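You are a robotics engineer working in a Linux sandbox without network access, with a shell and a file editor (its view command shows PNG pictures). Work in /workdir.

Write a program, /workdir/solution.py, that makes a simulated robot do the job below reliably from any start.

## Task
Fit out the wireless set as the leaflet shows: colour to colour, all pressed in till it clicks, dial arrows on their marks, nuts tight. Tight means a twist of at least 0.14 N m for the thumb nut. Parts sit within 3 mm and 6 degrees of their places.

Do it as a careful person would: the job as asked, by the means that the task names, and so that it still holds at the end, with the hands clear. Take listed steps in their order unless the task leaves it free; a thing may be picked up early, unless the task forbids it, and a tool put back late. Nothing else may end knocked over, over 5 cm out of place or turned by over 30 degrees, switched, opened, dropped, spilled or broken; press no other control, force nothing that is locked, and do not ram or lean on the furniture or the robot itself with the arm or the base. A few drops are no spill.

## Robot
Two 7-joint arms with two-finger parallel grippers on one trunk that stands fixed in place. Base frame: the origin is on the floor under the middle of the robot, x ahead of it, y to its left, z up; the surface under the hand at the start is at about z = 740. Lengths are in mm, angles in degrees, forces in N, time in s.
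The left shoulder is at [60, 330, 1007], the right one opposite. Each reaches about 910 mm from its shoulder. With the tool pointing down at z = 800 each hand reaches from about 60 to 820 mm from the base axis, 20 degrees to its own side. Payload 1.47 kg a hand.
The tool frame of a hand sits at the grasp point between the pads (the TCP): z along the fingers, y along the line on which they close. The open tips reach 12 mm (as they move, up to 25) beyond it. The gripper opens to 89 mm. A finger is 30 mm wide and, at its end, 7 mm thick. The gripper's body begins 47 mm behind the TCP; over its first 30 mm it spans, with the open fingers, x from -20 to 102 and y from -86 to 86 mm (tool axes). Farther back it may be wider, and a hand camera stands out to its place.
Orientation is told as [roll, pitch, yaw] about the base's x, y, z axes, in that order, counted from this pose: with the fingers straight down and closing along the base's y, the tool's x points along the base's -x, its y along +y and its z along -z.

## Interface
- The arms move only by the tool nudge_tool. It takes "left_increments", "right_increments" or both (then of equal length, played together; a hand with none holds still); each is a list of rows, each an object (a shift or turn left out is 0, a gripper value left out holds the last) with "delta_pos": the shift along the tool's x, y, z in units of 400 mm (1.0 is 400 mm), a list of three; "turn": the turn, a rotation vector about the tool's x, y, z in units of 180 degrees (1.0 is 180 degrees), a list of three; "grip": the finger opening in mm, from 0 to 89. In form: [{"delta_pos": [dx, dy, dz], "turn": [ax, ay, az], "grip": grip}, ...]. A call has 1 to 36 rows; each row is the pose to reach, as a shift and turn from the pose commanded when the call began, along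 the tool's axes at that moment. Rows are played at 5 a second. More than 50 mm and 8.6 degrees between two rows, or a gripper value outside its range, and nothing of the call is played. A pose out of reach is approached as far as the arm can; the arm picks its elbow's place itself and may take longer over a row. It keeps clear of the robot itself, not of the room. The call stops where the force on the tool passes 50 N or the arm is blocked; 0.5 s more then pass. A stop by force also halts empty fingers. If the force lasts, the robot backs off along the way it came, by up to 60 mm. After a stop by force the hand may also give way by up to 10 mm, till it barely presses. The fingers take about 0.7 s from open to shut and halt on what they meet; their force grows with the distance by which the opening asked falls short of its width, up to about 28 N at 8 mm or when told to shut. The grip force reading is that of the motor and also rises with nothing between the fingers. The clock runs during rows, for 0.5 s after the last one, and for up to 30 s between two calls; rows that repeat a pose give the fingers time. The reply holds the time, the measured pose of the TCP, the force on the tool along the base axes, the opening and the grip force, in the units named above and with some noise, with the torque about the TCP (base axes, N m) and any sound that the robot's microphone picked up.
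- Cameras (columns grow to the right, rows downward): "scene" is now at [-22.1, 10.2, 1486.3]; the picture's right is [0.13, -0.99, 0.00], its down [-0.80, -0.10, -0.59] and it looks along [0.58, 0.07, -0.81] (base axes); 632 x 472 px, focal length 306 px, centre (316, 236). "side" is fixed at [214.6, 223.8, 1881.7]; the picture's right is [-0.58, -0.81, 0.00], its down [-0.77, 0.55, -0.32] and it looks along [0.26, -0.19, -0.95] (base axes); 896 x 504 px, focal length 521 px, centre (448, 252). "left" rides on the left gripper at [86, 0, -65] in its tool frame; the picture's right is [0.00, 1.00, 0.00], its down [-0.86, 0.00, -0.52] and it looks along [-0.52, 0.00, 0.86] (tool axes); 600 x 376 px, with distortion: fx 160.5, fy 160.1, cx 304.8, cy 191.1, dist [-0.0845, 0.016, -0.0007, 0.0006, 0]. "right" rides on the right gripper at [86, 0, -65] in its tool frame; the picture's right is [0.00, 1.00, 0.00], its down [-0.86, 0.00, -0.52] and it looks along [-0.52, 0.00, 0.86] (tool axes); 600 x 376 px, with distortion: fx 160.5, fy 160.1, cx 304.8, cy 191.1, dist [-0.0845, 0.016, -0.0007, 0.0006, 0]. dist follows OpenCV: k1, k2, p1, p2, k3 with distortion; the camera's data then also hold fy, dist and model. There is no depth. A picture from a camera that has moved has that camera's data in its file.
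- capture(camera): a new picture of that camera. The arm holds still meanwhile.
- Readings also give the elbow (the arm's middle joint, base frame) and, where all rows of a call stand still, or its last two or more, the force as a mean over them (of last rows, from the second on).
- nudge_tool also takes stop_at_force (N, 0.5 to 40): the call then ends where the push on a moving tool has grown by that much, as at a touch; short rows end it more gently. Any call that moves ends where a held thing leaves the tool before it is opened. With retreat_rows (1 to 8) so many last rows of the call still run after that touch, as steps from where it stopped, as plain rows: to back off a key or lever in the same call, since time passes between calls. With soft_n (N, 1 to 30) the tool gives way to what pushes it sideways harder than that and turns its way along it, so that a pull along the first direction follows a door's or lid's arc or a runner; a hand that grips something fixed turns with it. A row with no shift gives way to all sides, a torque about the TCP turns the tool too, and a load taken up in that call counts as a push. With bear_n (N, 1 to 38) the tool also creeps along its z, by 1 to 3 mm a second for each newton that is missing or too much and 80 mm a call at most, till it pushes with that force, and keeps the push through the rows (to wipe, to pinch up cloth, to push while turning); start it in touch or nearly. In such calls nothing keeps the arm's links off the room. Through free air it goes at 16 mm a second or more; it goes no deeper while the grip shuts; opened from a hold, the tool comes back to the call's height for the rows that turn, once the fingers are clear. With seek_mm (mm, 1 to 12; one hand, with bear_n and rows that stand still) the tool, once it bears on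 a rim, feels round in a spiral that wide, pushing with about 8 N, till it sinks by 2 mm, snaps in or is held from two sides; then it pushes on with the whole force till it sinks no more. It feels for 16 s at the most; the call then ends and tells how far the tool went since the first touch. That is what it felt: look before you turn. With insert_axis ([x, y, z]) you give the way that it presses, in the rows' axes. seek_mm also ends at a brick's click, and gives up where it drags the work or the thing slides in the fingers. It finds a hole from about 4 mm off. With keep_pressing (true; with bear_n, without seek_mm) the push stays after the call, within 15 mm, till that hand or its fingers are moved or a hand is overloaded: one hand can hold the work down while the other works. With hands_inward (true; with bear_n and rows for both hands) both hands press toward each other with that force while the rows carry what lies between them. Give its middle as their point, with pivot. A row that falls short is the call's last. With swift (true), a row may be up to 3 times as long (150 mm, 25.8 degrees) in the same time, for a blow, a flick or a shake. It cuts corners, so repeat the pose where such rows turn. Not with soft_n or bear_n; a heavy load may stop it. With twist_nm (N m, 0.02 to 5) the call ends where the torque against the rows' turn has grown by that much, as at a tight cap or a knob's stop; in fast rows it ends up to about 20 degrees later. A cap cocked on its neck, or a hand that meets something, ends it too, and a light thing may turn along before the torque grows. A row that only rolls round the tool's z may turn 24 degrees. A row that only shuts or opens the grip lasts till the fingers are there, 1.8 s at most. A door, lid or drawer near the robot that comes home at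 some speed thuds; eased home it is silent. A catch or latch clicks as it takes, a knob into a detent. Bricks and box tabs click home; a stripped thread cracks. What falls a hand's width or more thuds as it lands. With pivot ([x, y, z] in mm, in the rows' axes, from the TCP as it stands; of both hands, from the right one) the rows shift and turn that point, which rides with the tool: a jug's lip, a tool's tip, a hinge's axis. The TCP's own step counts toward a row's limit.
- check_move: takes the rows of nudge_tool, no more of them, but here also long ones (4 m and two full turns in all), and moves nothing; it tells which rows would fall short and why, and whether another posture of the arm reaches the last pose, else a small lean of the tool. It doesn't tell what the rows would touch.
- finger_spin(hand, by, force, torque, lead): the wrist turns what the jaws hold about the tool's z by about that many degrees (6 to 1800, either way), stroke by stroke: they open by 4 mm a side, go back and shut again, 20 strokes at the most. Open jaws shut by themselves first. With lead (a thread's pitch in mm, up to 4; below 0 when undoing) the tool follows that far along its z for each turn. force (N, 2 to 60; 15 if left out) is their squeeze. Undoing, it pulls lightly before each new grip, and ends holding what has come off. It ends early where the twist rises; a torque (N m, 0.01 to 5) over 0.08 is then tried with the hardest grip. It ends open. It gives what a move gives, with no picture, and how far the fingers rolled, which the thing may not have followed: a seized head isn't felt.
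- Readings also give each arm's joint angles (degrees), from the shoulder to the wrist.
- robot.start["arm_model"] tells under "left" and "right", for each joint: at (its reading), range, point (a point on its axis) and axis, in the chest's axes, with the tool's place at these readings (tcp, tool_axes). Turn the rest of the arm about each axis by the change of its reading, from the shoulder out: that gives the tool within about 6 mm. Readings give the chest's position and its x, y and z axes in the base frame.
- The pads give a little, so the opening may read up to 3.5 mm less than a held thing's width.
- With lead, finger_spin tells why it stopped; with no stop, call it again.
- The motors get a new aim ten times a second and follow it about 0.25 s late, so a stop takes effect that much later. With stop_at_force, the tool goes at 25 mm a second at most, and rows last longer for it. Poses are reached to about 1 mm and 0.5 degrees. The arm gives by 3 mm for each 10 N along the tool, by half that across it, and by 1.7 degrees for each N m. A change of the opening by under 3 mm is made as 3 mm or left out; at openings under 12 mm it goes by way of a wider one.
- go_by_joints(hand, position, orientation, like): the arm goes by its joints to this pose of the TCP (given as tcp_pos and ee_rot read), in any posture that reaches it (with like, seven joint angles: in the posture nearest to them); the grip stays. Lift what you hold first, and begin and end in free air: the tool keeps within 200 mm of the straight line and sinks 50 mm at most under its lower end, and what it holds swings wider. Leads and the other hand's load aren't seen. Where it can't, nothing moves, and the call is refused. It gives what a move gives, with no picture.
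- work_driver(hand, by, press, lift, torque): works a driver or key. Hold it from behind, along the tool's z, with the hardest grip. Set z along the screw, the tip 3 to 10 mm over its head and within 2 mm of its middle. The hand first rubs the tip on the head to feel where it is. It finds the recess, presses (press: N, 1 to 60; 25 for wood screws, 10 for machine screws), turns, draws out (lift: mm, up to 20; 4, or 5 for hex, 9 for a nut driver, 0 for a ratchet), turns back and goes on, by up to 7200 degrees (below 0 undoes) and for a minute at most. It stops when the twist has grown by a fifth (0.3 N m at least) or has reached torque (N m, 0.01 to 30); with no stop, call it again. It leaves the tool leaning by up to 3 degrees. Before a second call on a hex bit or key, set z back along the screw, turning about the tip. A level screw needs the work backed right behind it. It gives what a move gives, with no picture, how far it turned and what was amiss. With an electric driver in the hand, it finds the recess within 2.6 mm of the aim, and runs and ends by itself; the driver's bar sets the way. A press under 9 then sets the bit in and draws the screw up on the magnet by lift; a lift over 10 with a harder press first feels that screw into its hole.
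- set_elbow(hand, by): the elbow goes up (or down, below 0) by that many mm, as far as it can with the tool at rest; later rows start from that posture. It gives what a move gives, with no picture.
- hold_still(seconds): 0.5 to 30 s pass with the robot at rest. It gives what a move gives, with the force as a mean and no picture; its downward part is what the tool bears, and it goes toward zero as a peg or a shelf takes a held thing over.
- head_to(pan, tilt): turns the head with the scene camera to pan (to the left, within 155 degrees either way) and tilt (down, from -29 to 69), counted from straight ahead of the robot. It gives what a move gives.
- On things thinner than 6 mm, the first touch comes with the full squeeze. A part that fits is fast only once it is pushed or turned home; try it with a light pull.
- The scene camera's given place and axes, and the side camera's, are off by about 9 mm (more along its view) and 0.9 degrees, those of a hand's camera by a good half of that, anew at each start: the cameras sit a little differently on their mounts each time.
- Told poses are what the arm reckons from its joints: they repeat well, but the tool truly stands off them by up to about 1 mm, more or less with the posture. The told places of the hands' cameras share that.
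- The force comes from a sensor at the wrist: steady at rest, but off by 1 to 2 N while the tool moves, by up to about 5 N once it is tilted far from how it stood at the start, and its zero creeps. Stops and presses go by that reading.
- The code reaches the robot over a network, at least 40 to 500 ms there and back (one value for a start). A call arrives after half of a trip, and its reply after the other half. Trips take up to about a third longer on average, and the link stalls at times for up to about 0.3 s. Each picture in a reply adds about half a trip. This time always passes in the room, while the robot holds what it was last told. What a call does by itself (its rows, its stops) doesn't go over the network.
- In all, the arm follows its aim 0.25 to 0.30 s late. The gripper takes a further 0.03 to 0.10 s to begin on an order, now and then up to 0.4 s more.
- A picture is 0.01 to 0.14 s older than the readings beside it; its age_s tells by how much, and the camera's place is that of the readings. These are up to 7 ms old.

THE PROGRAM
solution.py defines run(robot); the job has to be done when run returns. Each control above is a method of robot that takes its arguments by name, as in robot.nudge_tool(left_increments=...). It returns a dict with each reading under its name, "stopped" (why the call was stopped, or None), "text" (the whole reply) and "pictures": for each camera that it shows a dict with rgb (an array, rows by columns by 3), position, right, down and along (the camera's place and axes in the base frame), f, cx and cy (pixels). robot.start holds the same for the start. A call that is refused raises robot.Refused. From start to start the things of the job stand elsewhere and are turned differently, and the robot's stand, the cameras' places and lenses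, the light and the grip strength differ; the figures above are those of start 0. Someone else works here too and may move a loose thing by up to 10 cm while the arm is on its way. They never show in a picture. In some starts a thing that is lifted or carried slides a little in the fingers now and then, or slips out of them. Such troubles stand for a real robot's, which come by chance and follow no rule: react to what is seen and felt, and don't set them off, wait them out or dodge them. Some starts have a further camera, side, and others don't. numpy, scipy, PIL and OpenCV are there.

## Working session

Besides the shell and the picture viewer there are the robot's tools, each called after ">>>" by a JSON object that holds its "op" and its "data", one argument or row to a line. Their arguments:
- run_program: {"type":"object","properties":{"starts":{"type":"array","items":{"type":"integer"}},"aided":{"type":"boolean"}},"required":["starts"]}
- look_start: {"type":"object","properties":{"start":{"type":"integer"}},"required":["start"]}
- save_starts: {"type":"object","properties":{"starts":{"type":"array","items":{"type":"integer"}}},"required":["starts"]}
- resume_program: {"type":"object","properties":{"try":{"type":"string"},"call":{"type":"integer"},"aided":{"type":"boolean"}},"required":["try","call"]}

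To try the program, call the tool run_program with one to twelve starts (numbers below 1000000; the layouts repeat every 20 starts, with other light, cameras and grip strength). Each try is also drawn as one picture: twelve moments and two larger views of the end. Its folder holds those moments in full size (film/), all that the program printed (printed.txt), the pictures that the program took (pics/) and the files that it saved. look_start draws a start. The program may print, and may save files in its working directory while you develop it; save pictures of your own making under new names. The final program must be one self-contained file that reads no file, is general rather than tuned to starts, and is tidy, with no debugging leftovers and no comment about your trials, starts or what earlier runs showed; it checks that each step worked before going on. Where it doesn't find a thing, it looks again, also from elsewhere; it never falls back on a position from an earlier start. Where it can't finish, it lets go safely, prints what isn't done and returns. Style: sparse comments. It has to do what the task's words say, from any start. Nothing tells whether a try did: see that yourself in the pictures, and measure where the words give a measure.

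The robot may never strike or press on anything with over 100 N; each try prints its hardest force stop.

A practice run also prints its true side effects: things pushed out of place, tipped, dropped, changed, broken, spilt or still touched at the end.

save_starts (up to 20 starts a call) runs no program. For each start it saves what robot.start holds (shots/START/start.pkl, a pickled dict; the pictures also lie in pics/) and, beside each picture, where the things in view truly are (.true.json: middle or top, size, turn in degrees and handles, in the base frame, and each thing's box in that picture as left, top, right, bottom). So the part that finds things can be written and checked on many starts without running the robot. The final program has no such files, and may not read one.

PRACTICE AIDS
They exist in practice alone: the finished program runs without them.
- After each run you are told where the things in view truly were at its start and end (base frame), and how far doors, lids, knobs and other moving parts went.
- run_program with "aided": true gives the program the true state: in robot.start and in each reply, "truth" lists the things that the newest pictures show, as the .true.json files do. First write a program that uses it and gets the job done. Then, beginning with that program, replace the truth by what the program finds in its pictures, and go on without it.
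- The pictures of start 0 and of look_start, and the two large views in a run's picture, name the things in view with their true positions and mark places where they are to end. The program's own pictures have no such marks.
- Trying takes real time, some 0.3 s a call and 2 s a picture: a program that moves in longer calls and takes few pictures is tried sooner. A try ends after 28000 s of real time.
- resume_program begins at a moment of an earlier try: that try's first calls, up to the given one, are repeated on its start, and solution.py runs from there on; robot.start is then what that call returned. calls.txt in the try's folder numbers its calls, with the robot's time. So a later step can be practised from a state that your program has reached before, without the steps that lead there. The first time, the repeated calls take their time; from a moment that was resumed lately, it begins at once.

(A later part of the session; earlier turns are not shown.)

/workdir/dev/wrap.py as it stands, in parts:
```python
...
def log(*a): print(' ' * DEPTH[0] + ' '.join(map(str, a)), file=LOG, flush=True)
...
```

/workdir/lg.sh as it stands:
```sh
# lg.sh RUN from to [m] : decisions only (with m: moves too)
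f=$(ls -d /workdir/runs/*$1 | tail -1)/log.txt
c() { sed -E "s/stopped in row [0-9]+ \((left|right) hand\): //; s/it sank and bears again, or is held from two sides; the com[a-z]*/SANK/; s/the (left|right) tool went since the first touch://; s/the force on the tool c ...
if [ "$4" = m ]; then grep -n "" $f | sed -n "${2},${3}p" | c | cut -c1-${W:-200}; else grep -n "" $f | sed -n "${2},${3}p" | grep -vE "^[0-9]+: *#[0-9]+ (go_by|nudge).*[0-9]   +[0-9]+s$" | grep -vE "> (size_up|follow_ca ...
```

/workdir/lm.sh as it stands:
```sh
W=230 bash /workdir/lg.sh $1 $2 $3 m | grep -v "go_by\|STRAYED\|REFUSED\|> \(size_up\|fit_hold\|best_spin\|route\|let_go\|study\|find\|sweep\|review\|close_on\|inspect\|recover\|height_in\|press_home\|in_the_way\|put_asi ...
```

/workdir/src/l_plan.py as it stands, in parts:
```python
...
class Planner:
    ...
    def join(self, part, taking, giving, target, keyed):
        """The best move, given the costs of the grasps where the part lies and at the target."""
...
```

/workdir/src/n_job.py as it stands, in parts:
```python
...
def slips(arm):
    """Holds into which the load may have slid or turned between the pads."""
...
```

```bash
cd /workdir && sed -n 1280,1301p runs/014_start502/log.txt | cut -c1-260; grep -n "" runs/014_start502/calls.txt | sed -n 880,892p | cut -c1-300
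```

```text
  > key_in left <silver valve [400.1  52.6 896.4] z[  0   0 100] x-7 s=0.59 | T-off [-0.1 -0.6 -1.4] yaw=86.0 tilt=1> seat silver valve [400.5  52.8 867. ] z[  0   0 100] x-6
   #898 nudge l t=1744 [397.9  54.2 920.7] [  0.  15. 147.] F [ 0.8 -0.6  0.1] g 43.2   ['stops so far: 1'] 5s
   #899 nudge l t=1747 [398.3  55.  910.1] [  0.  15. 147.] F [0.8 0.1 0.4] g 43.2 {'stop_at_force': 5} row 10 (left): the force on the tool changed by as much as was asked;  ['stops so far: 1'] 11s
   #900 nudge l t=1748 [399.4  53.6 921.6] [  0.  15. 148.] F [ 0.7 -0.6  0.1] g 43.2   ['stops so far: 1'] 6s
   #901 nudge l t=1751 [399.6  54.3 910.2] [  0.  15. 148.] F [ 0.9 -0.5  0.4] g 43.2 {'stop_at_force': 5} row 10 (left): the force on the tool changed by as much as was asked;  ['stops so far: 1'] 9s
   #902 nudge l t=1752 [399.5  55.5 920.8] [  0.  15. 148.] F [ 0.7 -0.5 -0.1] g 43.2   ['stops so far: 1'] 5s
   #903 nudge l t=1755 [399.8  54.6 908.7] [  0.  15. 148.] F [ 0.9 -1.9  1.7] g 43.2 {'stop_at_force': 5} row 13 (left): the force on the tool changed by as much as was asked;  ['stops so far: 1'] 17s
   #904 nudge l t=1757 [398.9  57.3 914.3] [ -0.  15. 154.] F [ 0.4 -0.9  0.6] g 43.2   ['stops so far: 1'] 5s
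   #905 nudge l t=1758 [398.2  55.8 911.5] [  0.  16. 154.] F [ 0.9 -3.3 -1. ] g 43.2 {'stop_at_force': 5} row 5 (left): the force on the tool changed by as much as was asked; t ['stops so far: 1'] 8s
   #906 nudge l t=1760 [400.3  57.  915. ] [  0.  14. 141.] F [ 0.6 -0.5  0. ] g 43.2   ['stops so far: 1'] 6s
   #907 nudge l t=1762 [400.4  57.3 914.1] [  0.  14. 141.] F [ 0.2 -0.8  0.4] g 43.2 {'stop_at_force': 5} row 5 (left): the force on the tool changed by as much as was asked; t ['stops so far: 1'] 6s
   #908 nudge l t=1763 [399.1  56.8 914.1] [ -0.  15. 147.] F [ 0.8 -0.5  0. ] g 43.2   ['stops so far: 1'] 6s
   #909 nudge l t=1765 [399.4  55.  909. ] [ -0.  15. 147.] F [ 0.9 -3.   1.4] g 43.2 {'stop_at_force': 5} row 8 (left): the force on the tool changed by as much as was asked; t ['stops so far: 1'] 8s
  < key_in True left <silver valve [402.   53.4 878. ] z[ -1   0 100] x-7 s=0.59 | T-off [-0.  -0.4 -1. ] yaw=87.0 tilt=1> cpu 0.1
  > push 42
   #910 nudge l t=1766 [399.3  55.  907.7] [ -0.  15. 147.] F [-0.4 -3.1  6.5] g 43.2   ['stops so far: 1'] 6s
   #911 nudge l t=1768 [399.3  55.2 902.5] [ -0.  16. 147.] F [-0.5 -2.7  7.7] g 43.2   ['stops so far: 1'] 7s
   #912 nudge l t=1769 [399.6  54.2 901.2] [ -0.  15. 147.] F [ 1.  -0.4 13.1] g 43.2   ['stops so far: 1'] 5s
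   #913 nudge l t=1771 [397.9  55.7 896.9] [  0.  15. 147.] F [ 0.1 -3.2 14.6] g 43.2   ['heard: snap', 'stops so far: 1'] 6s
   #914 nudge l t=1772 [398.2  55.6 896.9] [  0.  15. 147.] F [-1.6 -3.9  1.7] g 43.2   ['stops so far: 1'] 5s
  < push 12.10 cpu 0.0
 < insert True left <silver valve [400.5  53.9 865.9] z[  1   0 100] x-7 s=0.59 | T-off [-0.5 -0.9 -0.9] yaw=87.0 tilt=1> cpu 0.5
880:880 1720.7 s capture
881:881 1723.4 s go_by_joints
882:882 1724.5 s go_by_joints
883:883 1724.7 s capture
884:884 1727.2 s go_by_joints
885:885 1728.3 s go_by_joints
886:886 1728.5 s capture
887:887 1730.1 s nudge_tool
888:888 1732.0 s nudge_tool
889:889 1733.7 s nudge_tool
890:890 1735.0 s nudge_tool
891:891 1736.2 s nudge_tool
892:892 1737.6 s go_by_joints
```

```bash
cd /workdir && cat > dev/vins.py <<'E'
# valve insertions: python dev/vins.py 014 [start]
import sys,glob,re
def vec(s): return [float(x) for x in re.findall(r'-?\d+\.?\d*',s)]
for d in sorted(glob.glob(f'/workdir/runs/{sys.argv[1]}_*{sys.argv[2] if len(sys.argv)>2 else ""}')):
    L=open(d+'/log.txt').read().split('\n'); out=None; first=False
    for i,l in enumerate(L):
        s=l.strip()
        if s.startswith('#'): last=s
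        if s.startswith('> insert') : first=True
        if s.startswith('> key_in'):
            t=last.split('['); tz=vec(t[1])[2]; pz=vec(s.split('[')[1])[2]; hz=vec(s.split('seat ')[1].split('[')[1])[2]
            base=tz-(pz-hz); tilt=max(map(abs,vec(t[2])[:2]))
            T=s.split('T-off')[1].split('>')[0] if 'T-off' in s else ''
            if T and max(map(abs,vec(T)[:3]))>30: T=''
            if T: v=vec(T); own=vec(s.split(' x')[1].split(' ')[0])[0]; T=f'T{v[0]:.1f},{v[1]:.1f},{v[2]:.1f} dy{(v[3]-90-own+180)%360-180:.0f} t{v[4]:.0f}'
            out=f"{d[-3:]}@{i+1}{'' if first else ' +'} {s.split('<')[1][:3]} t{tilt:.0f} {T}:"; first=False; pushing=False
        elif out and s.startswith('> push'): out+=' P'; pushing=True
        elif out and s.startswith('#') and ('stop_at_force' in s or pushing):
            z=vec(s.split('[')[1])[2]-base; c='*' if 'snap' in s else ''
            out+=f" {z:.0f}{c}" + (f"({vec(s.split('[')[3])[2]:.0f})" if pushing else '' if 'asked' in s else 'n')
        elif out and (s.startswith(('< push','! key_in','< key_in False'))): print(out[:170], 'X' if 'False' in s else ''); out=None
E
python dev/vins.py 014 | grep -v ' + ' | head -70
```

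```text
500@1637 sil t0 T0.9,-1.4,-2.1 dy0 t0: 11 11 11 11 11 11 11 11 X
500@2362 blu t0 : 15 17 16 10 12 14 14 10 P 8(3) 8(10) 8(16) 7(25) 6(32) 0(33) -5(32) -4(2) 
500@2463 blu t1 : 13 14 13 13 14 14 14 X
500@2580 blu t0 : 10 10 10 10 10 10 10 10 X
500@2824 blu t0 : -1 P -1(8) -1(14) -1(21) -1(28) -3(32) -10(31) -15(32) -15(-1) 
500@2938 blu t0 : -2 P -2(8) -1(15) -2(21) -2(28) -2(34) -9(33) -15(33) -15(-1) 
500@3049 blu t0 : -1 P -1(8) -1(14) -1(20) -2(28) -3(33) -10(32) -17(29) -17(-1) 
500@3349 sil t15 : 11 13 14 11 P 10(6) 5(6) 3(12) -1*(14) -1(2) 
500@3471 ora t15 : 16 17 17 14 11 12 11 11 11 11 11 11 X
500@3644 ora t15 : 11 11 11 16 16 11 P 10(6) 8(11) 8(16) 7(25) 7(33) -1(32) -0(3) 
500@3763 ora t0 : 10 10 10 10 10 10 10 10 X
500@4001 sil t15 T-0.0,-1.4,-1.3 dy0 t1: 10 10 13 11 P 10(4) 4(6) 3(13) -1*(17) -1(-1) 
502@1280 sil t15 T-0.1,-0.6,-1.4 dy3 t1: 12 12 11 14 16 11 P 10(6) 4(8) 3(13) -1*(15) -1(2) 
502@1397 blu t0 : 12 15 18 11 11 11 11 11 11 11 11 X
502@1596 blu t0 : 10 11 10 11 11 11 11 11 X
502@1787 blu t0 : 11 11 11 11 14 12 11 P 11(5) 8(10) 8(18) 6(24) 4(32) -2(33) -2(3) 
502@1950 blu t0 : 9 8 9 8 8 9 8 8 X
502@2134 blu t0 : 11 11 11 14 13 11 P 10(6) 8(7) 8(16) 6(23) 3(30) -2(32) -2(2) 
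502@2212 blu t0 : 11 11 11 10 10 10 11 10 X
502@2438 blu t0 : 11 11 11 11 11 11 11 11 X
502@2626 blu t0 : 10 12 14 10 P 9(5) 4(6) 3(11) -2*(14) -2(0) 
502@2690 sil t0 : 10 10 10 10 11 10 10 10 X
502@2865 sil t0 : 11 10 11 10 11 9 11 10 X
502@3075 sil t0 : 10 10 13 10 P 6(2) 4(8) 3(13) -2*(14) -2(2) 
502@3149 ora t0 : 14 17 17 10 13 14 11 P 9(8) 5(7) 3(14) -2*(14) -1(0) 
503@1117 sil t0 : 11 11 11 11 12 11 16 11 P 10(7) 8(11) 8(18) 7(25) 5(30) 3(1) 4(-1) 
503@1317 sil t15 : 11 11 11 11 11 11 11 11 X
503@1483 sil t0 : 8 8 8 8 8 8 8 8 X
503@1788 sil t0 : 13 18 11 11 11 11 11 11 11 11 X
503@1960 sil t0 : 11 11 11 16 16 14 11 P 10(6) 8(10) 8(18) 7(24) 4(30) 3(2) 3(1) 
503@2086 blu t15 : 11 11 11 11 11 11 11 11 X
503@2269 blu t0 : 11 11 11 11 11 11 11 11 X
503@2444 blu t0 : 10 11 14 11 P 10(7) 4(8) 3(15) -1*(18) -1(4) 
503@2516 sil t15 : 9 4 P 3(7) 1(14) 0(21) -1(29) -4(35) -24(20) -23(5) 
503@3182 sil t15 : 6 5 6 5 P 5(8) -1(7) -1(17) -3(22) -4(26) -5(3) -5(1) 
503@3307 ora t15 : 10 11 10 11 11 10 11 10 X
503@3496 ora t15 : 11 11 11 15 11 P 11(6) 8(9) 7(19) 7(27) 6(2) 6(1) 
503@3741 ora t30 : 15 10 10 10 10 10 12 13 10 P 10(5) 7(10) 7(16) 7(25) 6(2) 6(1) 
504@1418 sil t0 : 12 16 13 P 11(2) 7(4) 6(6) 5(12) 4(22) 4(28) 0(34) 1(-0) 
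504@2083 blu t30 : 15 10 10 10 10 10 10 10 10 X
504@2254 blu t15 : 11 11 11 11 11 11 11 11 X
504@2468 blu t15 : 11 11 11 11 11 11 11 11 X
504@2759 blu t15 : 15 10 10 11 11 10 10 11 10 X
504@2937 blu t15 : 11 11 11 13 11 11 11 11 X
504@3065 sil t2 : 14 14 14 14 14 13 8 10 8 8 12 8 P 8(5) 4(11) 4(20) 4(25) 1(31) -1(36) -22(17) -22(2) 
504@3157 sil t15 : 11 11 11 11 11 11 11 11 X
504@3381 ora t15 : 11 11 11 11 11 11 11 10 X
504@3550 ora t15 : 10 12 13 10 P 10(6) 8(12) 7(19) 7(26) 7(33) 0(2) 0(2) 
504@3672 ora t15 : 10 10 10 10 10 10 10 10 X
504@3912 ora t15 : 11 11 10 11 13 11 12 10 P 10(6) 8(12) 8(19) 7(26) 5(32) -1(2) -1(2) 
504@4036 ora t16 : 9 10 9 12 10 P 9(6) 5(9) 5(18) 4(24) 4(32) -2(1) -2(1) 
504@4173 ora t15 : 10 11 11 10 11 11 11 11 X
507@1029 sil t15 T-0.8,1.1,-1.4 dy2 t0: 11 11 7 P 2(2) 1(7) 0(12) -5*(13) -5(4) 
507@1209 blu t15 : 11 13 11 P 10(8) 5(9) 4(13) -1*(14) -1(2) 
507@1317 sil t15 : 11 15 10 P 9(7) 5(9) 5(16) 5(22) 4(30) -6*(25) -6(3) 
507@1439 ora t15 : 7 11 5 P 4(7) 2(12) 2(19) 2(26) 1(32) -3(35) -9(34) -9(0) 
507@1510 ora t0 : 8 8 8 8 8 8 8 8 X
509@1320 sil t15 T-0.4,0.0,-2.6 dy2 t0: 12 17 14 17 17 18 14 X
509@1489 sil t15 T-0.2,-0.3,-1.8 dy1 t0: 11 11 12 11 16 12 P 11(4) 8(9) 8(15) 8(23) 7(31) 1(0) 1(-1) 
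509@1848 sil t15 T0.3,-0.9,-1.7 dy-3 t1: 10 12 11 11 11 11 12 10 X
509@2288 blu t15 : 10 11 11 10 11 10 10 11 X
509@2457 blu t15 : 12 11 13 12 11 11 11 11 11 X
509@2638 blu t15 : 11 11 14 11 P 10(6) 4(8) 3(14) -1*(20) -2(2) 
509@2700 sil t15 : 11 11 11 10 10 11 11 11 X
509@2864 sil t15 : 11 13 15 15 11 P 10(7) 7(11) 7(16) 7(25) 3(31) -2(35) -2(4) 
509@3371 sil t15 : 8 8 8 6 P 6(4) 1(6) -0(14) -1(23) -1(31) -4(34) -22(21) -21(1) 
509@3457 sil t14 : 11 11 12 10 10 10 11 10 X
509@3642 sil t15 : 11 11 11 11 11 12 11 11 X
509@3831 ora t15 : 11 11 10 10 10 10 10 11 X
509@4009 ora t15 : 10 10 11 10 10 10 10 10 X
```

```bash
cd /workdir; python dev/vins.py 014 | grep ' P ' | sed 's/ t[0-9]* [^:]*:/:/' | awk -F' P ' '{n=split($1,a,":"); k=split(a[n],b," "); print substr($1,1,14), "n=" k, $2}' | tail -52 | cut -c1-100
```

```text
509@1489 sil:  n=6 11(4) 8(9) 8(15) 8(23) 7(31) 1(0) 1(-1) 
509@1931 + sil n=8 10(4) 7(8) 7(15) 7(21) 6(27) 4(-0) 4(-2) 
509@2638 blu:  n=4 10(6) 4(8) 3(14) -1*(20) -2(2) 
509@2782 + sil n=7 8(2) 8(9) 7(16) 7(21) 6(30) 0(30) -7(30) -7(-4) 
509@2864 sil:  n=5 10(7) 7(11) 7(16) 7(25) 3(31) -2(35) -2(4) 
509@3371 sil:  n=4 6(4) 1(6) -0(14) -1(23) -1(31) -4(34) -22(21) -21(1) 
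509@3719 + sil n=4 11(4) 8(6) 8(13) 4(20) 3(27) -2*(30) -2(-0) 
510@1367 sil:  n=5 7(3) 7(8) 7(16) 7(23) 6(30) -1(-1) -1(0) 
511@1081 sil:  n=5 10(6) 8(13) 8(20) 7(25) 6(30) 5(2) 5(-0) 
511@1123 + sil n=8 10(4) 3(4) 2(11) -2*(13) -2(-0) 
511@1439 blu:  n=5 10(6) 7(11) 7(18) 7(26) 4(34) -3(34) -3(2) 
511@1802 blu:  n=4 9(6) 3(6) 2(14) -2*(19) -2(1) 
511@2631 sil:  n=4 9(7) 8(13) 8(19) 7(26) 3(34) -3(36) -3(4) 
511@2752 sil:  n=1 3(6) -1(9) -2(18) -2(27) -2(34) -7(36) -24(25) -23(3) 
511@3056 ora:  n=7 10(6) 8(8) 8(14) 8(23) 8(30) 4(1) 4(1) 
511@3923 + ora n=8 10(5) 7(10) 7(18) 7(25) 6(0) 6(-1) 
514@1044 sil:  n=4 10(5) 5(6) 3(13) -1*(18) -1(1) 
514@1335 blu:  n=8 10(2) 8(5) 6(10) 5(17) 4(23) 3(28) 1(-1) 1(-2) 
514@1442 blu:  n=3 9(4) 7(5) 7(15) 6(20) 6(29) 1(33) -7(33) -7(0) 
514@1681 + blu n=8 8(5) 6(9) 6(16) 6(24) 4(30) 2(-0) 2(-2) 
514@1837 blu:  n=7 8(2) 8(7) 7(15) 7(22) 6(28) 4(-0) 4(-2) 
514@2401 blu:  n=7 8(2) 6(4) 4(10) 3(18) 3(25) 1(-0) 1(-2) 
514@2747 sil:  n=3 9(4) 7(9) 7(17) 7(24) 6(-0) 6(-2) 
514@2784 + sil n=8 8(4) 6(6) 6(13) 6(19) 6(26) 3(-0) 3(-1) 
514@2923 sil:  n=4 10(4) 7(9) 7(15) 6(23) 5(-1) 5(-2) 
514@2959 + sil n=10 7(2) 2(0) 2(6) 0(9) -4*(11) -4(-2) 
514@3152 ora:  n=4 10(4) 4(6) 4(12) -1*(16) -1(-1) 
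514@3293 blu:  n=8 8(4) 5(8) 4(16) 4(22) 2(28) 0(-1) 1(-4) 
514@3420 blu:  n=4 10(4) 5(5) 4(13) -1*(14) -1(-0) 
515@1778 + sil n=7 9(6) 7(8) 7(15) 7(23) 6(31) 2(34) -8(32) -9(1) 
515@2025 sil:  n=7 9(8) 6(11) 6(18) 6(25) 6(33) 4(37) -2(36) -23(21) -22(5) 
515@2194 + sil n=7 11(8) 9(11) 9(20) 9(28) 6(31) 3(35) -6(34) -6(2) 
515@2548 + blu n=7 2(5) 2(10) 1(19) 0(24) -0(29) -1(35) -21(21) -21(5) 
515@3017 + blu n=5 10(8) 6(8) 4(15) -0*(17) -0(2) 
515@3293 + sil n=7 5(7) 5(11) 5(20) 4(24) 3(30) 3(35) -6(36) -6(3) 
515@3929 sil:  n=6 10(9) 8(13) 8(19) 6(24) 5(30) 4(34) -4(35) -3(3) 
517@1750 sil:  n=8 8(6) 5(9) 5(18) 5(24) 4(31) -2(1) -2(0) 
517@2103 + sil n=10 10(7) 9(13) 8(19) 7(24) 5(33) -2(33) -3(2) 
517@2928 + blu n=7 9(4) 5(9) 5(18) 5(23) 1(32) -3(1) -2(3) 
517@3014 blu:  n=6 10(5) 8(9) 7(17) 7(24) 7(-1) 7(-0) 
517@3095 + blu n=3 10(5) 4(4) -2*(10) -2(-0) 
517@3225 sil:  n=10 9(4) 3(6) 1(12) -2*(15) -2(-1) 
517@3455 + ora n=8 5(4) 3(11) 3(18) 3(25) 2(-0) 2(-1) 
519@1528 sil:  n=8 10(6) 8(10) 8(17) 7(23) 6(28) 5(-0) 5(-2) 
519@1577 + sil n=3 10(5) 4(8) -1*(9) -1(-0) 
519@2101 blu:  n=5 11(5) 6(5) 5(8) 4(14) -1*(19) -1(2) 
519@2260 + sil n=5 6(6) 4(11) 4(17) 3(24) 1(29) -1(1) -1(0) 
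519@2410 sil:  n=2 5(3) -1(3) -2(12) -4(19) -7*(23) -7(-1) 
519@2542 ora:  n=8 9(4) 7(6) 8(13) 7(21) 6(29) 2(0) 2(-0) 
519@2774 + ora n=8 10(5) 9(11) 9(16) 8(24) 8(0) 8(-1) 
519@3213 ora:  n=8 10(5) 8(9) 7(17) 7(24) 6(0) 6(-1) 
519@3261 + ora n=4 9(5) 4(6) 2(15) -2*(18) -2(-0) 
```

```bash
cd /workdir && python dev/sm.py 014 | sed -E 's/; (silver|blue|orange)V:.*//' | cut -c1-420
```

```text
500 blueP:lost@945,h,rest; redC:slip@1303,rv,h
502 redC:slip@938,h
503 knob:press; redC:again@922
504 link:moved@142; knob:lost@483,lost@512,lost@544,rv,miss@638,miss@675,lost@707,rv
507 blueP:rest
509 yellowP:h,loose@744,lost@771,reach@789,rv,miss@872; creamC:h,again@1218
510 nut:rest; blueP:miss@782,press; creamC:slip@1007
511 redC:reach@816; creamC:miss@886,h
514 dial:noroom@442; redC:reach@826
515 nut:slip@186; knob:lost@408,h; knob:lost@510,miss@543,miss@581,rv
517 knob:slip@346; knob:lost@434,rv,rv,lost@583,rv,lost@660,miss@688,lost@715,rv,cant@799,cant@823,cant@847,rv,lost@924,miss@947; redP:loose@1186,lost@1214,h; creamC:miss@1550,reach@1569,h
519 link:loose@147; blueP:lost@749; creamC:lost@927,miss@958,miss@993,rv,again@1096,again@1121,slip@1131,h
```

```bash
cd /workdir && W=215 bash lg.sh 014_start519 2558 2572 m; echo; W=215 bash lg.sh 014_start514 2755 2764 m; grep -c "left the tool" runs/014*/log.txt | tr '\n' ' '
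```

```text
2558:   #1879 nudge l t=3455 [717 12 925.4] [0 15 159] F [0.2 0.2 -1 ] g 43.3 [stops so far: 2]
2559:   #1880 nudge l t=3457 [717.7 12.3 919 ] [-0 15 159] g 43.3 {saf: 5} row 9 (left): FORCE asked; t [stops so far: 2]
2560:  < key_in True left <orange valve [720.6 11.3 877 ] z[0 0 100] x-158 s=0.57 >
2561:  > push 42
2562:   #1881 nudge l t=3458 [718.1 12.4 918.3] [0 15 159] F [-0.1 2.6 4.2] g 43.3 [stops so far: 2]
2563:   #1882 nudge l t=3460 [718.6 12.5 916.1] [0 15 159] F [0.6 2.2 6.1] g 43.3 [stops so far: 2]
2564:   #1883 nudge l t=3461 [718.1 11.3 916.5] [-0 16 159] F [1 1.1 12.6] g 43.3 [stops so far: 2]
2565:   #1884 nudge l t=3463 [718.3 11.3 916.4] [-0 16 159] F [2.6 0.2 21.4] g 43.3 [stops so far: 2]
2566:   #1885 nudge l t=3465 [719.3 12.4 915.5] [-0 15 159] F [5.8 -1.1 28.8] g 43.3 [stops so far: 2]
2567:   #1886 nudge l t=3467 [719.1 13.7 911 ] [0 15 159] g 43.3 row 5 (left): the arm was blocked [stops so far: 3]
2568:   #1887 nudge l t=3468 [718.4 13.3 911.3] [-0 15 159] F [0.9 1.6 -0.3] g 43.3 [stops so far: 3]
2569:  < push 8.00
2570: < insert False left <orange valve [721.3 12.5 869.3] z[0 -1 100] x-159 s=0.57 >
2571: > let_go left <orange valve [721.3 12.5 869.3] z[0 -1 100] x-159 s=0.57 >
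2572:  #1888 nudge l t=3469 [718.3 12.3 910.1] [0 15 159] g 57.1 [stops so far: 3]

2755:  > push 42
2756:   #2104 nudge l t=3565 [726.7 130.5 907.4] [-0 15 156] F [3.6 1.6 3.8] g 42.8 [stops so far: 9]
2757:   #2105 nudge l t=3567 [727.6 130.2 905.3] [0 15 156] F [5.3 0 9 ] g 42.8 [stops so far: 9]
2758:   #2106 nudge l t=3568 [728.1 130.7 905 ] [0 15 156] F [6.9 -1.8 17 ] g 42.8 [stops so far: 9]
2759:   #2107 nudge l t=3570 [728.5 130.4 904.9] [0 15 156] F [9.6 -2.9 24 ] g 42.8 [stops so far: 9]
2760:   #2108 nudge l t=3572 [729.6 130.7 903.7] [-0 15 155] F [4.7 -0.3 -0.4] g 42.8 row 5 (left): the arm was blocked [stops so far: 10]
2761:   #2109 nudge l t=3573 [729.5 131.4 903.8] [-0 15 155] F [8.3 -0.9 -2.4] g 42.8 [stops so far: 10]
2762:  < push 4.40
2763:  #2110 nudge l t=3574 [727.8 130.7 926.1] [0 15 155] F [3.9 -1 -1.8] g 42.8 [stops so far: 10]
2764:  #2111 nudge l t=3575 [729 131.3 927.3] [-0 15 156] F [3.8 -1.2 -2 ] g 42.8 [stops so far: 10]
runs/014_start500/log.txt:2 runs/014_start502/log.txt:2 runs/014_start503/log.txt:4 runs/014_start504/log.txt:0 runs/014_start507/log.txt:0 runs/014_start509/log.txt:0 runs/014_start510/log.txt:1 runs/014_start511/log.txt:0 runs/014_start514/log.txt:2 runs/014_start515/log.txt:5 runs/014_start517/log.txt:3 runs/014_start519/log.txt:1 
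```

```bash
cd /workdir && grep -n "hardest at\|force on the tool passed\|blocked" runs/014*/log.txt | grep -v "the hardest at [0-9]* N'\] [0-9]*s$" | head; for r in runs/014_start5{04,09,15}; do grep -n "hardest" $r/log.txt | sed -E 's/(.*)stops so far: ([0-9]+), the hardest at ([0-9]+).*/\3 \1/' | awk '$1!=p{print; p=$1}' | cut -c1-230; done; grep -n "~ .*was stopped" runs/014*/log.txt | cut -c10-150
```

```text
runs/014_start502/log.txt:575:   #446 nudge r t=982 [569.4 194.5 851. ] [   0.   15. -143.] F [ 0.8  0.9 -1.2] g 34.7  row 5 (right): the arm was blocked ['heard: snap', 'stops so far: 1'] 8s
runs/014_start503/log.txt:1142:   #811 nudge l t=1730 [719.3 307.2 901.5] [ -0.   0. 115.] F [1.3 0.3 1. ] g 43.2  row 5 (left): the arm was blocked ['stops so far: 1'] 9s
runs/014_start503/log.txt:1418:   #1010 nudge l t=2088 [710.1 310.2 897.8] [ -1.  14. 174.] F [-0.3  0.5  1.7] g 43.2  row 5 (left): the arm was blocked ['stops so far: 2'] 7s
runs/014_start503/log.txt:1983:   #1474 nudge l t=2882 [717.2 309.4 901.4] [ -1.  -1. 169.] F [-1.5  0.3  2.3] g 42.9  row 5 (left): the arm was blocked ['stops so far: 3'] 7s
runs/014_start503/log.txt:2151:   #1594 nudge l t=3105 [714.6 216.1 906.4] [  0.  15. 158.] F [-0.2  1.   2.1] g 43.5  row 5 (left): the arm was blocked ['stops so far: 4'] 8s
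runs/014_start503/log.txt:3198:   #2362 nudge l t=4380 [719.7 118.5 893. ] [   1.   15. -142.] F [-1.5  1.7  2.8] g 43.2  row 5 (left): the arm was blocked ['stops so far: 5'] 8s
runs/014_start503/log.txt:3513:   #2590 nudge l t=4794 [726.7  36.7 914.9] [   0.   15. -173.] F [-0.4  0.4  2. ] g 42.9  row 5 (left): the arm was blocked ['stops so far: 6'] 8s
runs/014_start503/log.txt:3766:   #2780 nudge r t=5140 [719.6  30.5 913.4] [  0. -30.  41.] F [1.  1.2 1.6] g 43.5  row 5 (right): the arm was blocked ['stops so far: 7'] 8s
runs/014_start503/log.txt:3833:   #2833 nudge r t=5237 [721.4  29.1 912.4] [  1. -30.  55.] F [1.  1.6 0.8] g 43.5  row 5 (right): the arm was blocked ['stops so far: 8'] 8s
runs/014_start504/log.txt:1189:   #888 nudge r t=1626 [598.2 281.4 883.7] [ 26.  30. -76.] F [2.  3.5 0.3] g 70.0  row 6 (right): the arm was blocked ['heard: snap', 'stops so far: 1'] 7s
68 1952:  #1413 go_by l t=2404 [673.3 248.8 992.3] [ 1.  1. 35.] F [-0.4  0.8 -0.9] g 42.8  stopped (left): the force on the tool passed its limit at 68 N (the re ['
89 3260:  #2556 go_by l t=4312 [690.1 144.9 922.2] [ 1. -9. 56.] F [-1.   0.   1.6] g 88.7  stopped (left): the force on the tool passed its limit at 89 N (the re ['
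57 4088:  #3188 go_by l t=5118 [700.  175.2 912.3] [ -4.  -9. -38.] F [-12.5  -2.6   4.9] g 89.1  stopped (left): the force on the tool passed its limit at 57 N (the re ['
85 4111:  #3194 go_by l t=5127 [726.6 176.6 923.3] [   2.   10. -180.] F [-1.8 -0.9  4.4] g 88.8  stopped (left): the force on the tool passed its limit at 85 N (the re ['
start500/log.txt:1300:  ~ the right arm was stopped: stopped (right hand): the held thing left the tool; the commanded pose is
start502/log.txt:935:  ~ the right arm was stopped: stopped (right hand): the held thing left the tool; the commanded pose is
start503/log.txt:1208: ~ the left hand was stopped: stopped in row 3 (left hand): the held thing left the tool; the commanded
start504/log.txt:1953:  ~ the left arm was stopped: stopped (left hand): the force on the tool passed its limit at 68 N (the r
start509/log.txt:3261:  ~ the left arm was stopped: stopped (left hand): the force on the tool passed its limit at 89 N (the r
start510/log.txt:2933:  ~ the left hand was stopped: stopped in row 2 (left hand): the arm was blocked (forearm on something o
start514/log.txt:439:  ~ the left arm was stopped: stopped (left hand): the held thing left the tool; the commanded pose is n
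start515/log.txt:183:  ~ the left arm was stopped: stopped (left hand): the held thing left the tool; the commanded pose is n
start515/log.txt:2361: ~ the left hand was stopped: stopped in row 3 (left hand): the held thing left the tool; the commanded
start515/log.txt:4089:  ~ the left arm was stopped: stopped (left hand): the force on the tool passed its limit at 57 N (the r
start515/log.txt:4102:  ~ the left arm was stopped: stopped (left hand): the force on the tool passed its limit at 56 N (the r
start515/log.txt:4112:  ~ the left arm was stopped: stopped (left hand): the force on the tool passed its limit at 85 N (the r
start515/log.txt:4125:  ~ the left arm was stopped: stopped (left hand): the force on the tool passed its limit at 54 N (the r
start517/log.txt:345: ~ the left hand was stopped: stopped in row 3 (left hand): the held thing left the tool; the commanded
```

```bash
cd /workdir && W=190 bash lg.sh 014_start504 1925 1956 m; echo; W=190 bash lg.sh 014_start509 3236 3264 m
```

```text
1925:  < best_spin [[443.6 445.8 804 ] z[0 0 100] x-161 0.64]
1926: < find_key True <silver valve [443.6 445.8 804 ] z[0 0 100] x-161 s=0.60 | T-off [-0.6 -0.8 -2 ] yaw=-70.0 tilt=0> [v1384 v1387 v1390 v1393]
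1927: > route <silver valve [443.6 445.8 804 ] z[0 0 100] x-161 s=0.60 | T-off [-0.6 -0.8 -2 ] yaw=-70.0 tilt=0> seat silver valve True
1928: < route move 1.1 [grip left w44 [-0 -0 31.5] z[0 0 -100] x36] -> [677.2 263.3 867 ] z[0 0 100] x179 SEAT
1929: > close_on <silver valve [443.6 445.8 804 ] z[0 0 100] x-161 s=0.60 | T-off [-0.6 -0.8 -2 ] yaw=-70.0 tilt=0> grip left w44 [-0 -0 31.5] z[0 0 -100] x36
1930:  STRAYED [-33 -1 25 134 161 -26 38] [-14 -1 7 134 159 -27 40]
1931:  #1394 go_by l t=2376 [423.2 437.9 875.4] [0 -24 30] g 88.8 [stops so far: 1]
1932:  #1395 go_by l t=2378 [443.9 446.2 881.1] [-0 0 55] g 88.8 [stops so far: 1]
1933:  #1397 nudge l t=2379 [443.8 445.4 857.8] [-0 0 55] g 62.7 [stops so far: 1]
1934:  #1398 nudge l t=2381 [444.4 445.9 835.3] [-0 0 55] g 62.7 {saf: 7}  [stops so far: 1]
1935:  #1399 nudge l t=2383 [444.2 445.9 835.2] [-0 0 55] g 42.8 [stops so far: 1]
1936: < close_on 
1937: #1400 nudge l t=2384 [443.8 446.3 848 ] [-0 0 55] F [-0.2 0.8 -1.1] g 42.8 [stops so far: 1]
1938: #1401 nudge l t=2385 [443.9 446.2 891.2] [-0 0 55] g 42.8 [stops so far: 1]
1939: > insert left <silver valve [443.9 446.1 859.7] z[0 0 100] x-161 s=0.60 | T-off [-0.9 -1.1 -1.7] yaw=-70.0 tilt=0> seat silver valve arr(1, 4, 4)
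1940:  #1402 go_by l t=2387 [444.3 445.8 1001.3] [-0 0 55] F [0.1 0.8 -1.1] g 42.8 [stops so far: 1]
1941:  #1403 go_by l t=2389 [704.3 532.1 1113.2] [49 -40 -41] F [-1 0.2 -1 ] g 42.8 [stops so far: 1]
1942:  REFUSED go_by_joints it found no way there; nothing moved [-30 26 39 73 75 13 -36] from [-46 25 50 83 116 -32 11]
1943:  REFUSED go_by_joints it found no way there; nothing moved [-38 25 45 78 96 -10 -13] from [-46 25 50 83 116 -32 11]
1944:  #1406 nudge l t=2396 [791.6 471.3 1221.2] [80 -9 -85] F [-1.6 0.8 -1.6] g 42.8 {saf: 8}  [stops so far: 1]
1945:  #1407 go_by l t=2398 [822.7 353.3 1293.4] [86 34 -112] F [-1.1 1.7 -2 ] g 42.8 [stops so far: 1]
1946:  REFUSED go_by_joints it found no way there; nothing moved [-1 28 20 53 -9 100 -130] from [-30 26 39 73 75 13 -36]
1947:  #1409 go_by l t=2400 [751.5 156.5 1238.7] [-31 49 86] F [0 1.7 -0.8] g 42.8 [stops so far: 1]
1948:  REFUSED go_by_joints it found no way there; nothing moved [-1 28 20 53 -9 100 -130] from [-16 27 31 62 31 56 -82]
1949:  #1411 go_by l t=2402 [691.8 161.1 1167.7] [-24 16 59] F [0 1.3 -0.6] g 42.8 [stops so far: 1]
1950:  #1412 go_by l t=2403 [631.2 225.4 1132.3] [0 0 35] F [-0.1 0.5 -1.1] g 42.8 [stops so far: 1]
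1951:  STRAYED [-2 31 12 78 -6 71 -135] [-2 32 14 70 -8 80 -133]
1952:  #1413 go_by l t=2404 [673.3 248.8 992.3] [1 1 35] g 42.8 stopped (left): the force on the tool passed its limit at 68 N (the re
1953:  ~ the left arm was stopped: stopped (left hand): the force on the tool passed its limit at 68 N (the r
1954:  ~ there is no room for the hand
1955: ! insert TROUBLE there is no room for the hand
1956:! advance TROUBLE there is no room for the hand

3236:   #2538 go_by l t=4275 [619.5 168 937 ] [-0 -4 125] F [-0.2 1.3 -0.3] g 88.4 [stops so far: 8]
3237:   #2540 go_by l t=4279 [430.6 179.6 1080.5] [0 0 -135] F [0 1.3 -0.5] g 88.4 [stops so far: 8]
3238:   #2541 go_by l t=4281 [660.1 229.5 938 ] [0 -4 -60] F [-0.5 1.1 -0.4] g 88.4 [stops so far: 8]
3239:   #2543 go_by l t=4284 [429.5 179.3 1080.7] [0 -0 180] F [-0.1 1.3 -0.3] g 88.4 [stops so far: 8]
3240:   #2544 go_by l t=4286 [694.3 171 916.3] [0 11 120] F [-0.1 1.2 -0.3] g 88.4 [stops so far: 8]
3241:   > find [<silver valve None s=0.25 >] [v2536 v2539 v2542 v2545] [672 208.2 833 ]
3242:   < find  [<silver valve [654.3 214.7 837 ] z[-8 -99 13] x-72 s=0.31 | T-off [10.7 -46.7 34 ] yaw=-114.0 tilt=8>]
3243:  < seek_near  <silver valve [654.3 214.7 837 ] z[-8 -99 13] x-72 s=0.31 | T-off [10.7 -46.7 34 ] yaw=-114.0 tilt=8>
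3244:  ~ the silver valve was not where it had been seen
3245: ! inspect TROUBLE the silver valve was not where it had been seen
3246:! advance TROUBLE the silver valve was not where it had been seen
3247:> recover
3248:< recover 
3249:> advance <silver valve [654.3 214.7 837 ] z[-8 -99 13] x-72 s=0.31 | T-off [10.7 -46.7 34 ] yaw=-114.0 tilt=8> seat silver valve
3250: > inspect <silver valve [654.3 214.7 837 ] z[-8 -99 13] x-72 s=0.31 | T-off [10.7 -46.7 34 ] yaw=-114.0 tilt=8>
3251:  #2546 go_by l t=4293 [430 360.3 1080.5] [-0 0 135] F [-0.1 1.1 -0.8] g 88.4 [stops so far: 8]
3252:  #2547 go_by l t=4294 [654.6 237.9 887.5] [0 11 90] F [0.1 0.9 -1 ] g 88.4 [stops so far: 8]
3253:  #2549 go_by l t=4297 [430.3 360 1079.6] [0 0 -180] F [0.1 1 -0.9] g 88.4 [stops so far: 8]
3254:  #2550 go_by l t=4300 [658.8 223.7 892.3] [-0 -24 -120] F [0.1 1.4 -0.3] g 88.4 [stops so far: 8]
3255:  #2552 go_by l t=4303 [629.9 255.9 886.5] [0 -9 -60] F [-0.1 1 -0.4] g 88.4 [stops so far: 8]
3256:  > size_up <silver valve [654.3 214.7 837 ] z[-8 -99 13] x-72 s=0.31 | T-off [10.7 -46.7 34 ] yaw=-114.0 tilt=8> [v2548 v2551 v2553]
3257:  < size_up True <silver valve [647.1 222.2 834.6] z[10 -94 33] x-71 s=0.31 | T-off [17.9 -54.2 36.4] yaw=-114.0 tilt=8>
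3258:  #2554 go_by l t=4308 [430.5 360.1 1079.6] [0 -0 135] F [-0.3 1.1 -0.6] g 88.4 [stops so far: 8]
3259:  #2555 go_by l t=4311 [649.6 137.8 996.2] [0 -9 55] F [-0.2 1.1 -0.5] g 88.4 [stops so far: 8]
3260:  #2556 go_by l t=4312 [690.1 144.9 922.2] [1 -9 56] F [-1 0 1.6] g 88.7 stopped (left): the force on the tool passed its limit at 89 N (the re
3261:  ~ the left arm was stopped: stopped (left hand): the force on the tool passed its limit at 89 N (the r
3262:  #2557 go_by l t=4313 [631.4 132.9 1033.5] [1 -9 56] F [-0.8 1 0.9] g 88.4
3263:  #2558 go_by l t=4314 [653.9 239.1 939.2] [0 11 90] F [-0.6 1.6 -1 ] g 88.4
3264:  #2559 go_by l t=4316 [654 238.6 888.2] [0 11 90] F [-0.2 1.1 -0.7] g 88.4
```

```bash
cd /workdir && C=200 bash lm.sh 014_start517 305 352 "s/xx//" | tail -22; W=200 bash lg.sh 014_start517 352 725 | grep -v "^[0-9]*: *#\|size_up\|^[0-9]*: *~" | cut -c1-190 | head -50
```

```text
313:   #268 r t=750 [651.7 53.8 849.7] [-0 30 -90] F [1.3 2.1 28.3] g 12.0 [heard: snap]
314:   #269 r t=753 [651.7 53.7 849.6] [0 30 -90] F [-0.2 1 -0.1] g 12.0
315:  < push 5.60
316: < insert True right <cartridge [651.7 63.1 825.1] z[0 100 -1] x-37 s=0.66 | T-off [0.3 0.9 2.9] yaw=-90.0 tilt=4>
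318:  #270 r t=754 [651.7 53.7 849.5] [0 30 -90] g 26.0
319:  #271 r t=756 [651.5 55.8 859.8] [0 30 -90] g 26.0
320:  #272 r t=757 [651.9 62.9 898.5] [0 30 -90] g 26.0
322:< advance  <cartridge [652.9 63.2 828 ] z[0 -100 0] x-90 s=0.66 | T-off [-0.9 0.8 0 ] yaw=-90.0 tilt=4>
323:> advance <knob [450.1 -252.8 752 ] z[99 14 0] x-82 s=0.76 | T-off [-0.1 -0.2 0 ] yaw=102.0 tilt=90> seat knob
325:  #273 r t=758 [651.9 63.1 898.2] [0 30 -90] g 88.8
331:  < size_up True <knob [451.7 -253.3 753 ] z[-98 -18 -8] x-172 s=0.65 | T-off [-1.7 0.3 -1 ] yaw=102.0 tilt=90>
332: < inspect [v276 v278 v280] <knob [451.7 -253.3 753 ] z[-98 -18 -8] x-172 s=0.65 | T-off [-1.7 0.3 -1 ] yaw=102.0 tilt=90>
334: < route move 7.9 [grip left w24 [19.1 -0.1 18.7] z[-71 0 -71] x180] -> [573.2 130.6 832 ] z[0 0 100] x165 SEAT
339:  #285 l t=782 [418.3 -259.5 788 ] [-0 -50 11] g 36.3
340:  #286 l t=784 [431.3 -257 770.6] [-0 -50 11] g 36.3 {saf: 7}  
341:  #287 l t=785 [431.4 -256.9 770.6] [-0 -50 11] g 23.9
343: #288 l t=787 [431.3 -256.8 782 ] [-0 -50 11] g 23.9
344: #289 l t=788 [431.6 -256.2 825.3] [0 -50 11] g 0.0  the held thing left the tool 
345: ~ the left hand was stopped: the held thing left the tool; the commanded
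346:! advance TROUBLE the left hand was stopped: the held thing left the tool; the commanded pose is now the measured one
348: ~ the knob slipped out
349: > seek_near <knob None s=0.65 > [451.4 -252.4 807.8]
358: < seek_near  <knob [556 -99.7 834.9] z[-45 26 -86] x-176 s=0.40 | T-off [157 -307.3 -83.9] yaw=-38.0 tilt=0>
360:> advance <knob [713.1 -407.9 751.3] z[0 0 100] x45 s=0.60 | T-off [-0.1 0.9 -0.3] yaw=-38.0 tilt=0> seat knob
371: < route move 1.6 [grip right w24 [-4 2.7 17.6] z[22 -14 -97] x-34] -> [573.2 130.6 832 ] z[0 0 100] x93 SEAT
378: < close_on  <knob [713.8 -407 751.3] z[0 0 100] x45 s=0.72 | T-off [-0.8 -1 0.7] yaw=-39.0 tilt=0>
391:  > feel_in right <knob [571.2 129.4 856.7] z[0 1 100] x94 s=0.72 | T-off [0.8 -0.4 0.3] yaw=7.0 tilt=0> seat knob [571.7 129.7 832 ] z[0 0 100] x93 0
394:  < feel_in True right <knob [571.5 129.9 833.3] z[-1 -3 100] x94 s=0.72 | T-off [0.5 0.1 -0.3] yaw=7.0 tilt=2>
395:  > push 42
401:  < push 1.40
402: < insert True right <knob [571.3 130.2 831.8] z[-1 -2 100] x94 s=0.72 | T-off [-0.3 -0.2 0.2] yaw=7.0 tilt=0>
409:> advance <knob [556 -99.7 834.9] z[-45 26 -86] x-176 s=0.40 | T-off [15 229.7 -2.9] yaw=7.0 tilt=0> seat knob
431:  < seek_near 
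433: ! inspect TROUBLE the knob was not where it had been seen
434:! advance TROUBLE the knob was not where it had been seen
554:> advance <knob [746.4 203.1 833.2] z[76 57 31] x-147 s=0.47 | T-off [-175.4 -73.1 -1.2] yaw=7.0 tilt=0> seat knob
580:  < seek_near  <knob [749.5 229.6 829.9] z[-10 99 0] x6 s=0.42 | T-off [-178.5 -99.6 2.1] yaw=7.0 tilt=0>
582: ! inspect TROUBLE the knob was not where it had been seen
583:! advance TROUBLE the knob was not where it had been seen
643:> advance <knob [814.1 -172.4 751.9] z[21 98 0] x168 s=0.46 | T-off [-243.1 302.4 80.1] yaw=7.0 tilt=0> seat knob
657:  < seek_near  <knob [813.7 -179.4 751.9] z[-24 -97 0] x166 s=0.45 | T-off [-242.7 309.4 80.1] yaw=7.0 tilt=0>
659: ! inspect TROUBLE the knob was not where it had been seen
660:! advance TROUBLE the knob was not where it had been seen
663:> advance <knob [813.7 -179.4 751.9] z[-24 -97 0] x166 s=0.45 | T-off [-242.7 309.4 80.1] yaw=7.0 tilt=0> seat knob
673: < route move inf [] -> None REST
675: < in_the_way
676: > snatch <knob [802.3 -177.5 761.2] z[27 -78 -56] x-93 s=0.63 | T-off [-231.3 307.5 70.8] yaw=7.0 tilt=0>
677: < snatch [4.86 grip right w31 [18.7 6.9 -19 ] z[-76 -3 65] x107]
687: ! close_on TROUBLE the knob was not caught
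688:! advance TROUBLE the knob was not caught
691:> advance <knob [802.3 -177.5 761.2] z[27 -78 -56] x-93 s=0.63 | T-off [-231.3 307.5 70.8] yaw=7.0 tilt=0> seat knob
712:  < seek_near  <knob [646.5 -31.7 847.9] z[78 28 55] x-2 s=0.53 | T-off [-75.5 161.7 -15.9] yaw=7.0 tilt=0>
714: ! inspect TROUBLE the knob was not where it had been seen
715:! advance TROUBLE the knob was not where it had been seen
```

```bash
cd /workdir && cat > dev/slips.py <<'E'
# slips: python dev/slips.py 014
import sys,glob,re
for d in sorted(glob.glob(f'/workdir/runs/{sys.argv[1]}_*')):
    L=open(d+'/log.txt').read().split('\n'); c=None; n=0
    for i,l in enumerate(L):
        s=l.strip()
        if s.startswith('> close_on'): c=i
        if s.startswith('< close_on'): t0=re.search(r't=(\d+)',L[i-1]).group(1); p0=L[i-1].split('[')[1].split(']')[0]; n+=1; g0=re.search(r' g ([\d.]+)',L[i-1]).group(1)
        if s.startswith('#') and 'left the tool' in s:
            g=L[c].split('grip')[-1]
            print(d[-3:],i+1,f'pick{n}',L[c].split('<')[1].split('[')[0],re.sub(' +',' ',g)[:48],'g',g0,'| from',' '.join(p0.split()),'dt',int(re.search(r't=(\d+)',s).group(1))-int(t0),s.split()[1],' '.join(s.split('[')[1].split(']')[0].split()),re.search(r' g ([\d.]+)',s).group(1), 'thud' if 'thud' in s+L[i+1]+L[i+2] else '')
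E
python dev/slips.py 014; python dev/slips.py 012;  python dev/slips.py 010
```

```text
500 1299 pick21 red coil   right w19 [-0. 10.3 38. ] z[ 0 -26 -97] x-90 g 19.2 | from 670.7 -310.7 838.9 dt 6 go_by 487.8 -66.4 966.6 0.0 
502 934 pick16 red coil   right w19 [-0. 0.1 38. ] z[ 0 0 -100] x-90 g 19.2 | from 679.7 -211.7 839.3 dt 6 go_by 469.2 65.2 963.5 0.0 
503 1207 pick21 silver valve   left w77 [-24.2 9.9 -20.4] z[99 8 8] x91 g 35.2 | from 550.1 407.9 782.3 dt 2 nudge 549.8 401.9 792. 0.0 
503 2684 pick32 silver valve   left w77 [-24.3 11. -21.4] z[99 6 11] x89 g 36.5 | from 571.3 401.6 783.2 dt 54 nudge 519.8 561.2 801.8 0.0 
510 1002 pick17 cream coil   right w56 [-8. 0. 8.] z[ 71 0 -71] x0 g 58.0 | from 654.1 -187. 796.3 dt 35 nudge 602.5 52.2 864.9 22.4 
514 438 pick8 dial   left w34 [ 0. -0. 17.7] z[ 0 0 -100] x-78 g 34.8 | from 451.4 -0.1 769. dt 5 go_by 464.8 93. 983.1 0.0 thud
515 182 pick2 nut   left w22 [ 0. 0. 19.4] z[ 0 0 -100] x57 g 21.3 | from 504.6 587. 783.1 dt 4 go_by 500.5 526.9 948.3 0.0 thud
515 2360 pick29 blue valve   left w44 [-13.9 3.4 28.3] z[ 84 -20 -50] x-14 g 43.5 | from 560.8 466.8 792.7 dt 3 nudge 560.6 466. 847.1 0.0 
517 344 pick6 knob   left w24 [19.1 -0.1 18.7] z[-71 0 -71] x180 g 23.9 | from 431.4 -256.9 770.6 dt 3 nudge 431.6 -256.2 825.3 0.0 
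519 1127 pick16 cream coil   left w56 [12. 0. 9.6] z[ 0 0 -100] x180 g 57.5 | from 625.8 -80.9 797.4 dt 72 nudge 648.6 163.7 853.3 34.9 
400 1218 pick17 red plug   right w14 [-0. -0. 20.] z[ 0 0 -100] x63 g 13.7 | from 583.4 -111.7 862.4 dt 102 go_by 479.1 53.9 989.7 0.0 thud
400 2276 pick23 red coil   right w19 [ 0. 6.4 39. ] z[ 0 -26 -97] x-90 g 19.2 | from 674.6 -311.8 840.2 dt 6 go_by 495. -51.4 971.9 0.0 
402 910 pick18 red coil   right w19 [-0. 0.1 38. ] z[ 0 0 -100] x-90 g 19.2 | from 679.4 -212. 838.9 dt 6 go_by 469.8 62.8 961.7 0.0 
405 1659 pick23 cream coil   left w57 [-22.6 -3.6 3.8] z[ 97 -17 -17] x82 g 36.4 | from 728.2 264.2 850.9 dt 3 nudge 722.6 255.8 869.5 0.0 
406 1870 pick28 orange valve   left w50 [-18.9 -1.4 30.5] z[100 -4 -3] x-88 g 51.7 | from 648.9 195.2 781.5 dt 6 go_by 570. 330.9 826.7 0.0 
410 154 pick2 nut   left w22 [-0. -0. 19.4] z[ 0 0 -100] x11 g 21.1 | from 410.6 450.3 783.2 dt 6 go_by 563.5 -9.8 947.6 0.0 
411 1378 pick16 red plug   left w14 [-20.7 0. 24.8] z[ 50 0 -87] x180 g 13.7 | from 607.8 289. 845.9 dt 55 nudge 587.4 367.8 846.5 0.0 
411 1635 pick23 red coil   right w64 [-6.8 2.5 6.3] z[ 71 -26 -66] x21 g 61.9 | from 704.4 -271.1 807.6 dt 4 go_by 718.9 -272. 969.4 9.7 
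303 1716 pick3 cartridge   left w12 [-15.9 -0. 0. ] z[100 0 0] x-61 g 22.0 | from 455.9 224. 770.2 dt 307 nudge 562. 507.7 825.1 31.9 
303 1740 pick3 cartridge   left w12 [-15.9 -0.1 0. ] z[100 0 0] x-83 g 22.0 | from 455.9 224. 770.2 dt 331 nudge 563.1 504.2 810.8 30.1 
303 1831 pick3 cartridge   left w12 [-19.9 -0. -32. ] z[100 0 0] x-44 g 22.0 | from 455.9 224. 770.2 dt 428 go_by 599.4 764.1 826.4 88.7 
309 2988 pick36 silver valve   left w44 [-7.3 -0. 27.3] z[ 71 0 -71] x0 g 43.2 | from 512.5 421.9 785.2 dt 2 nudge 512.2 421.4 841.5 0.0 
```

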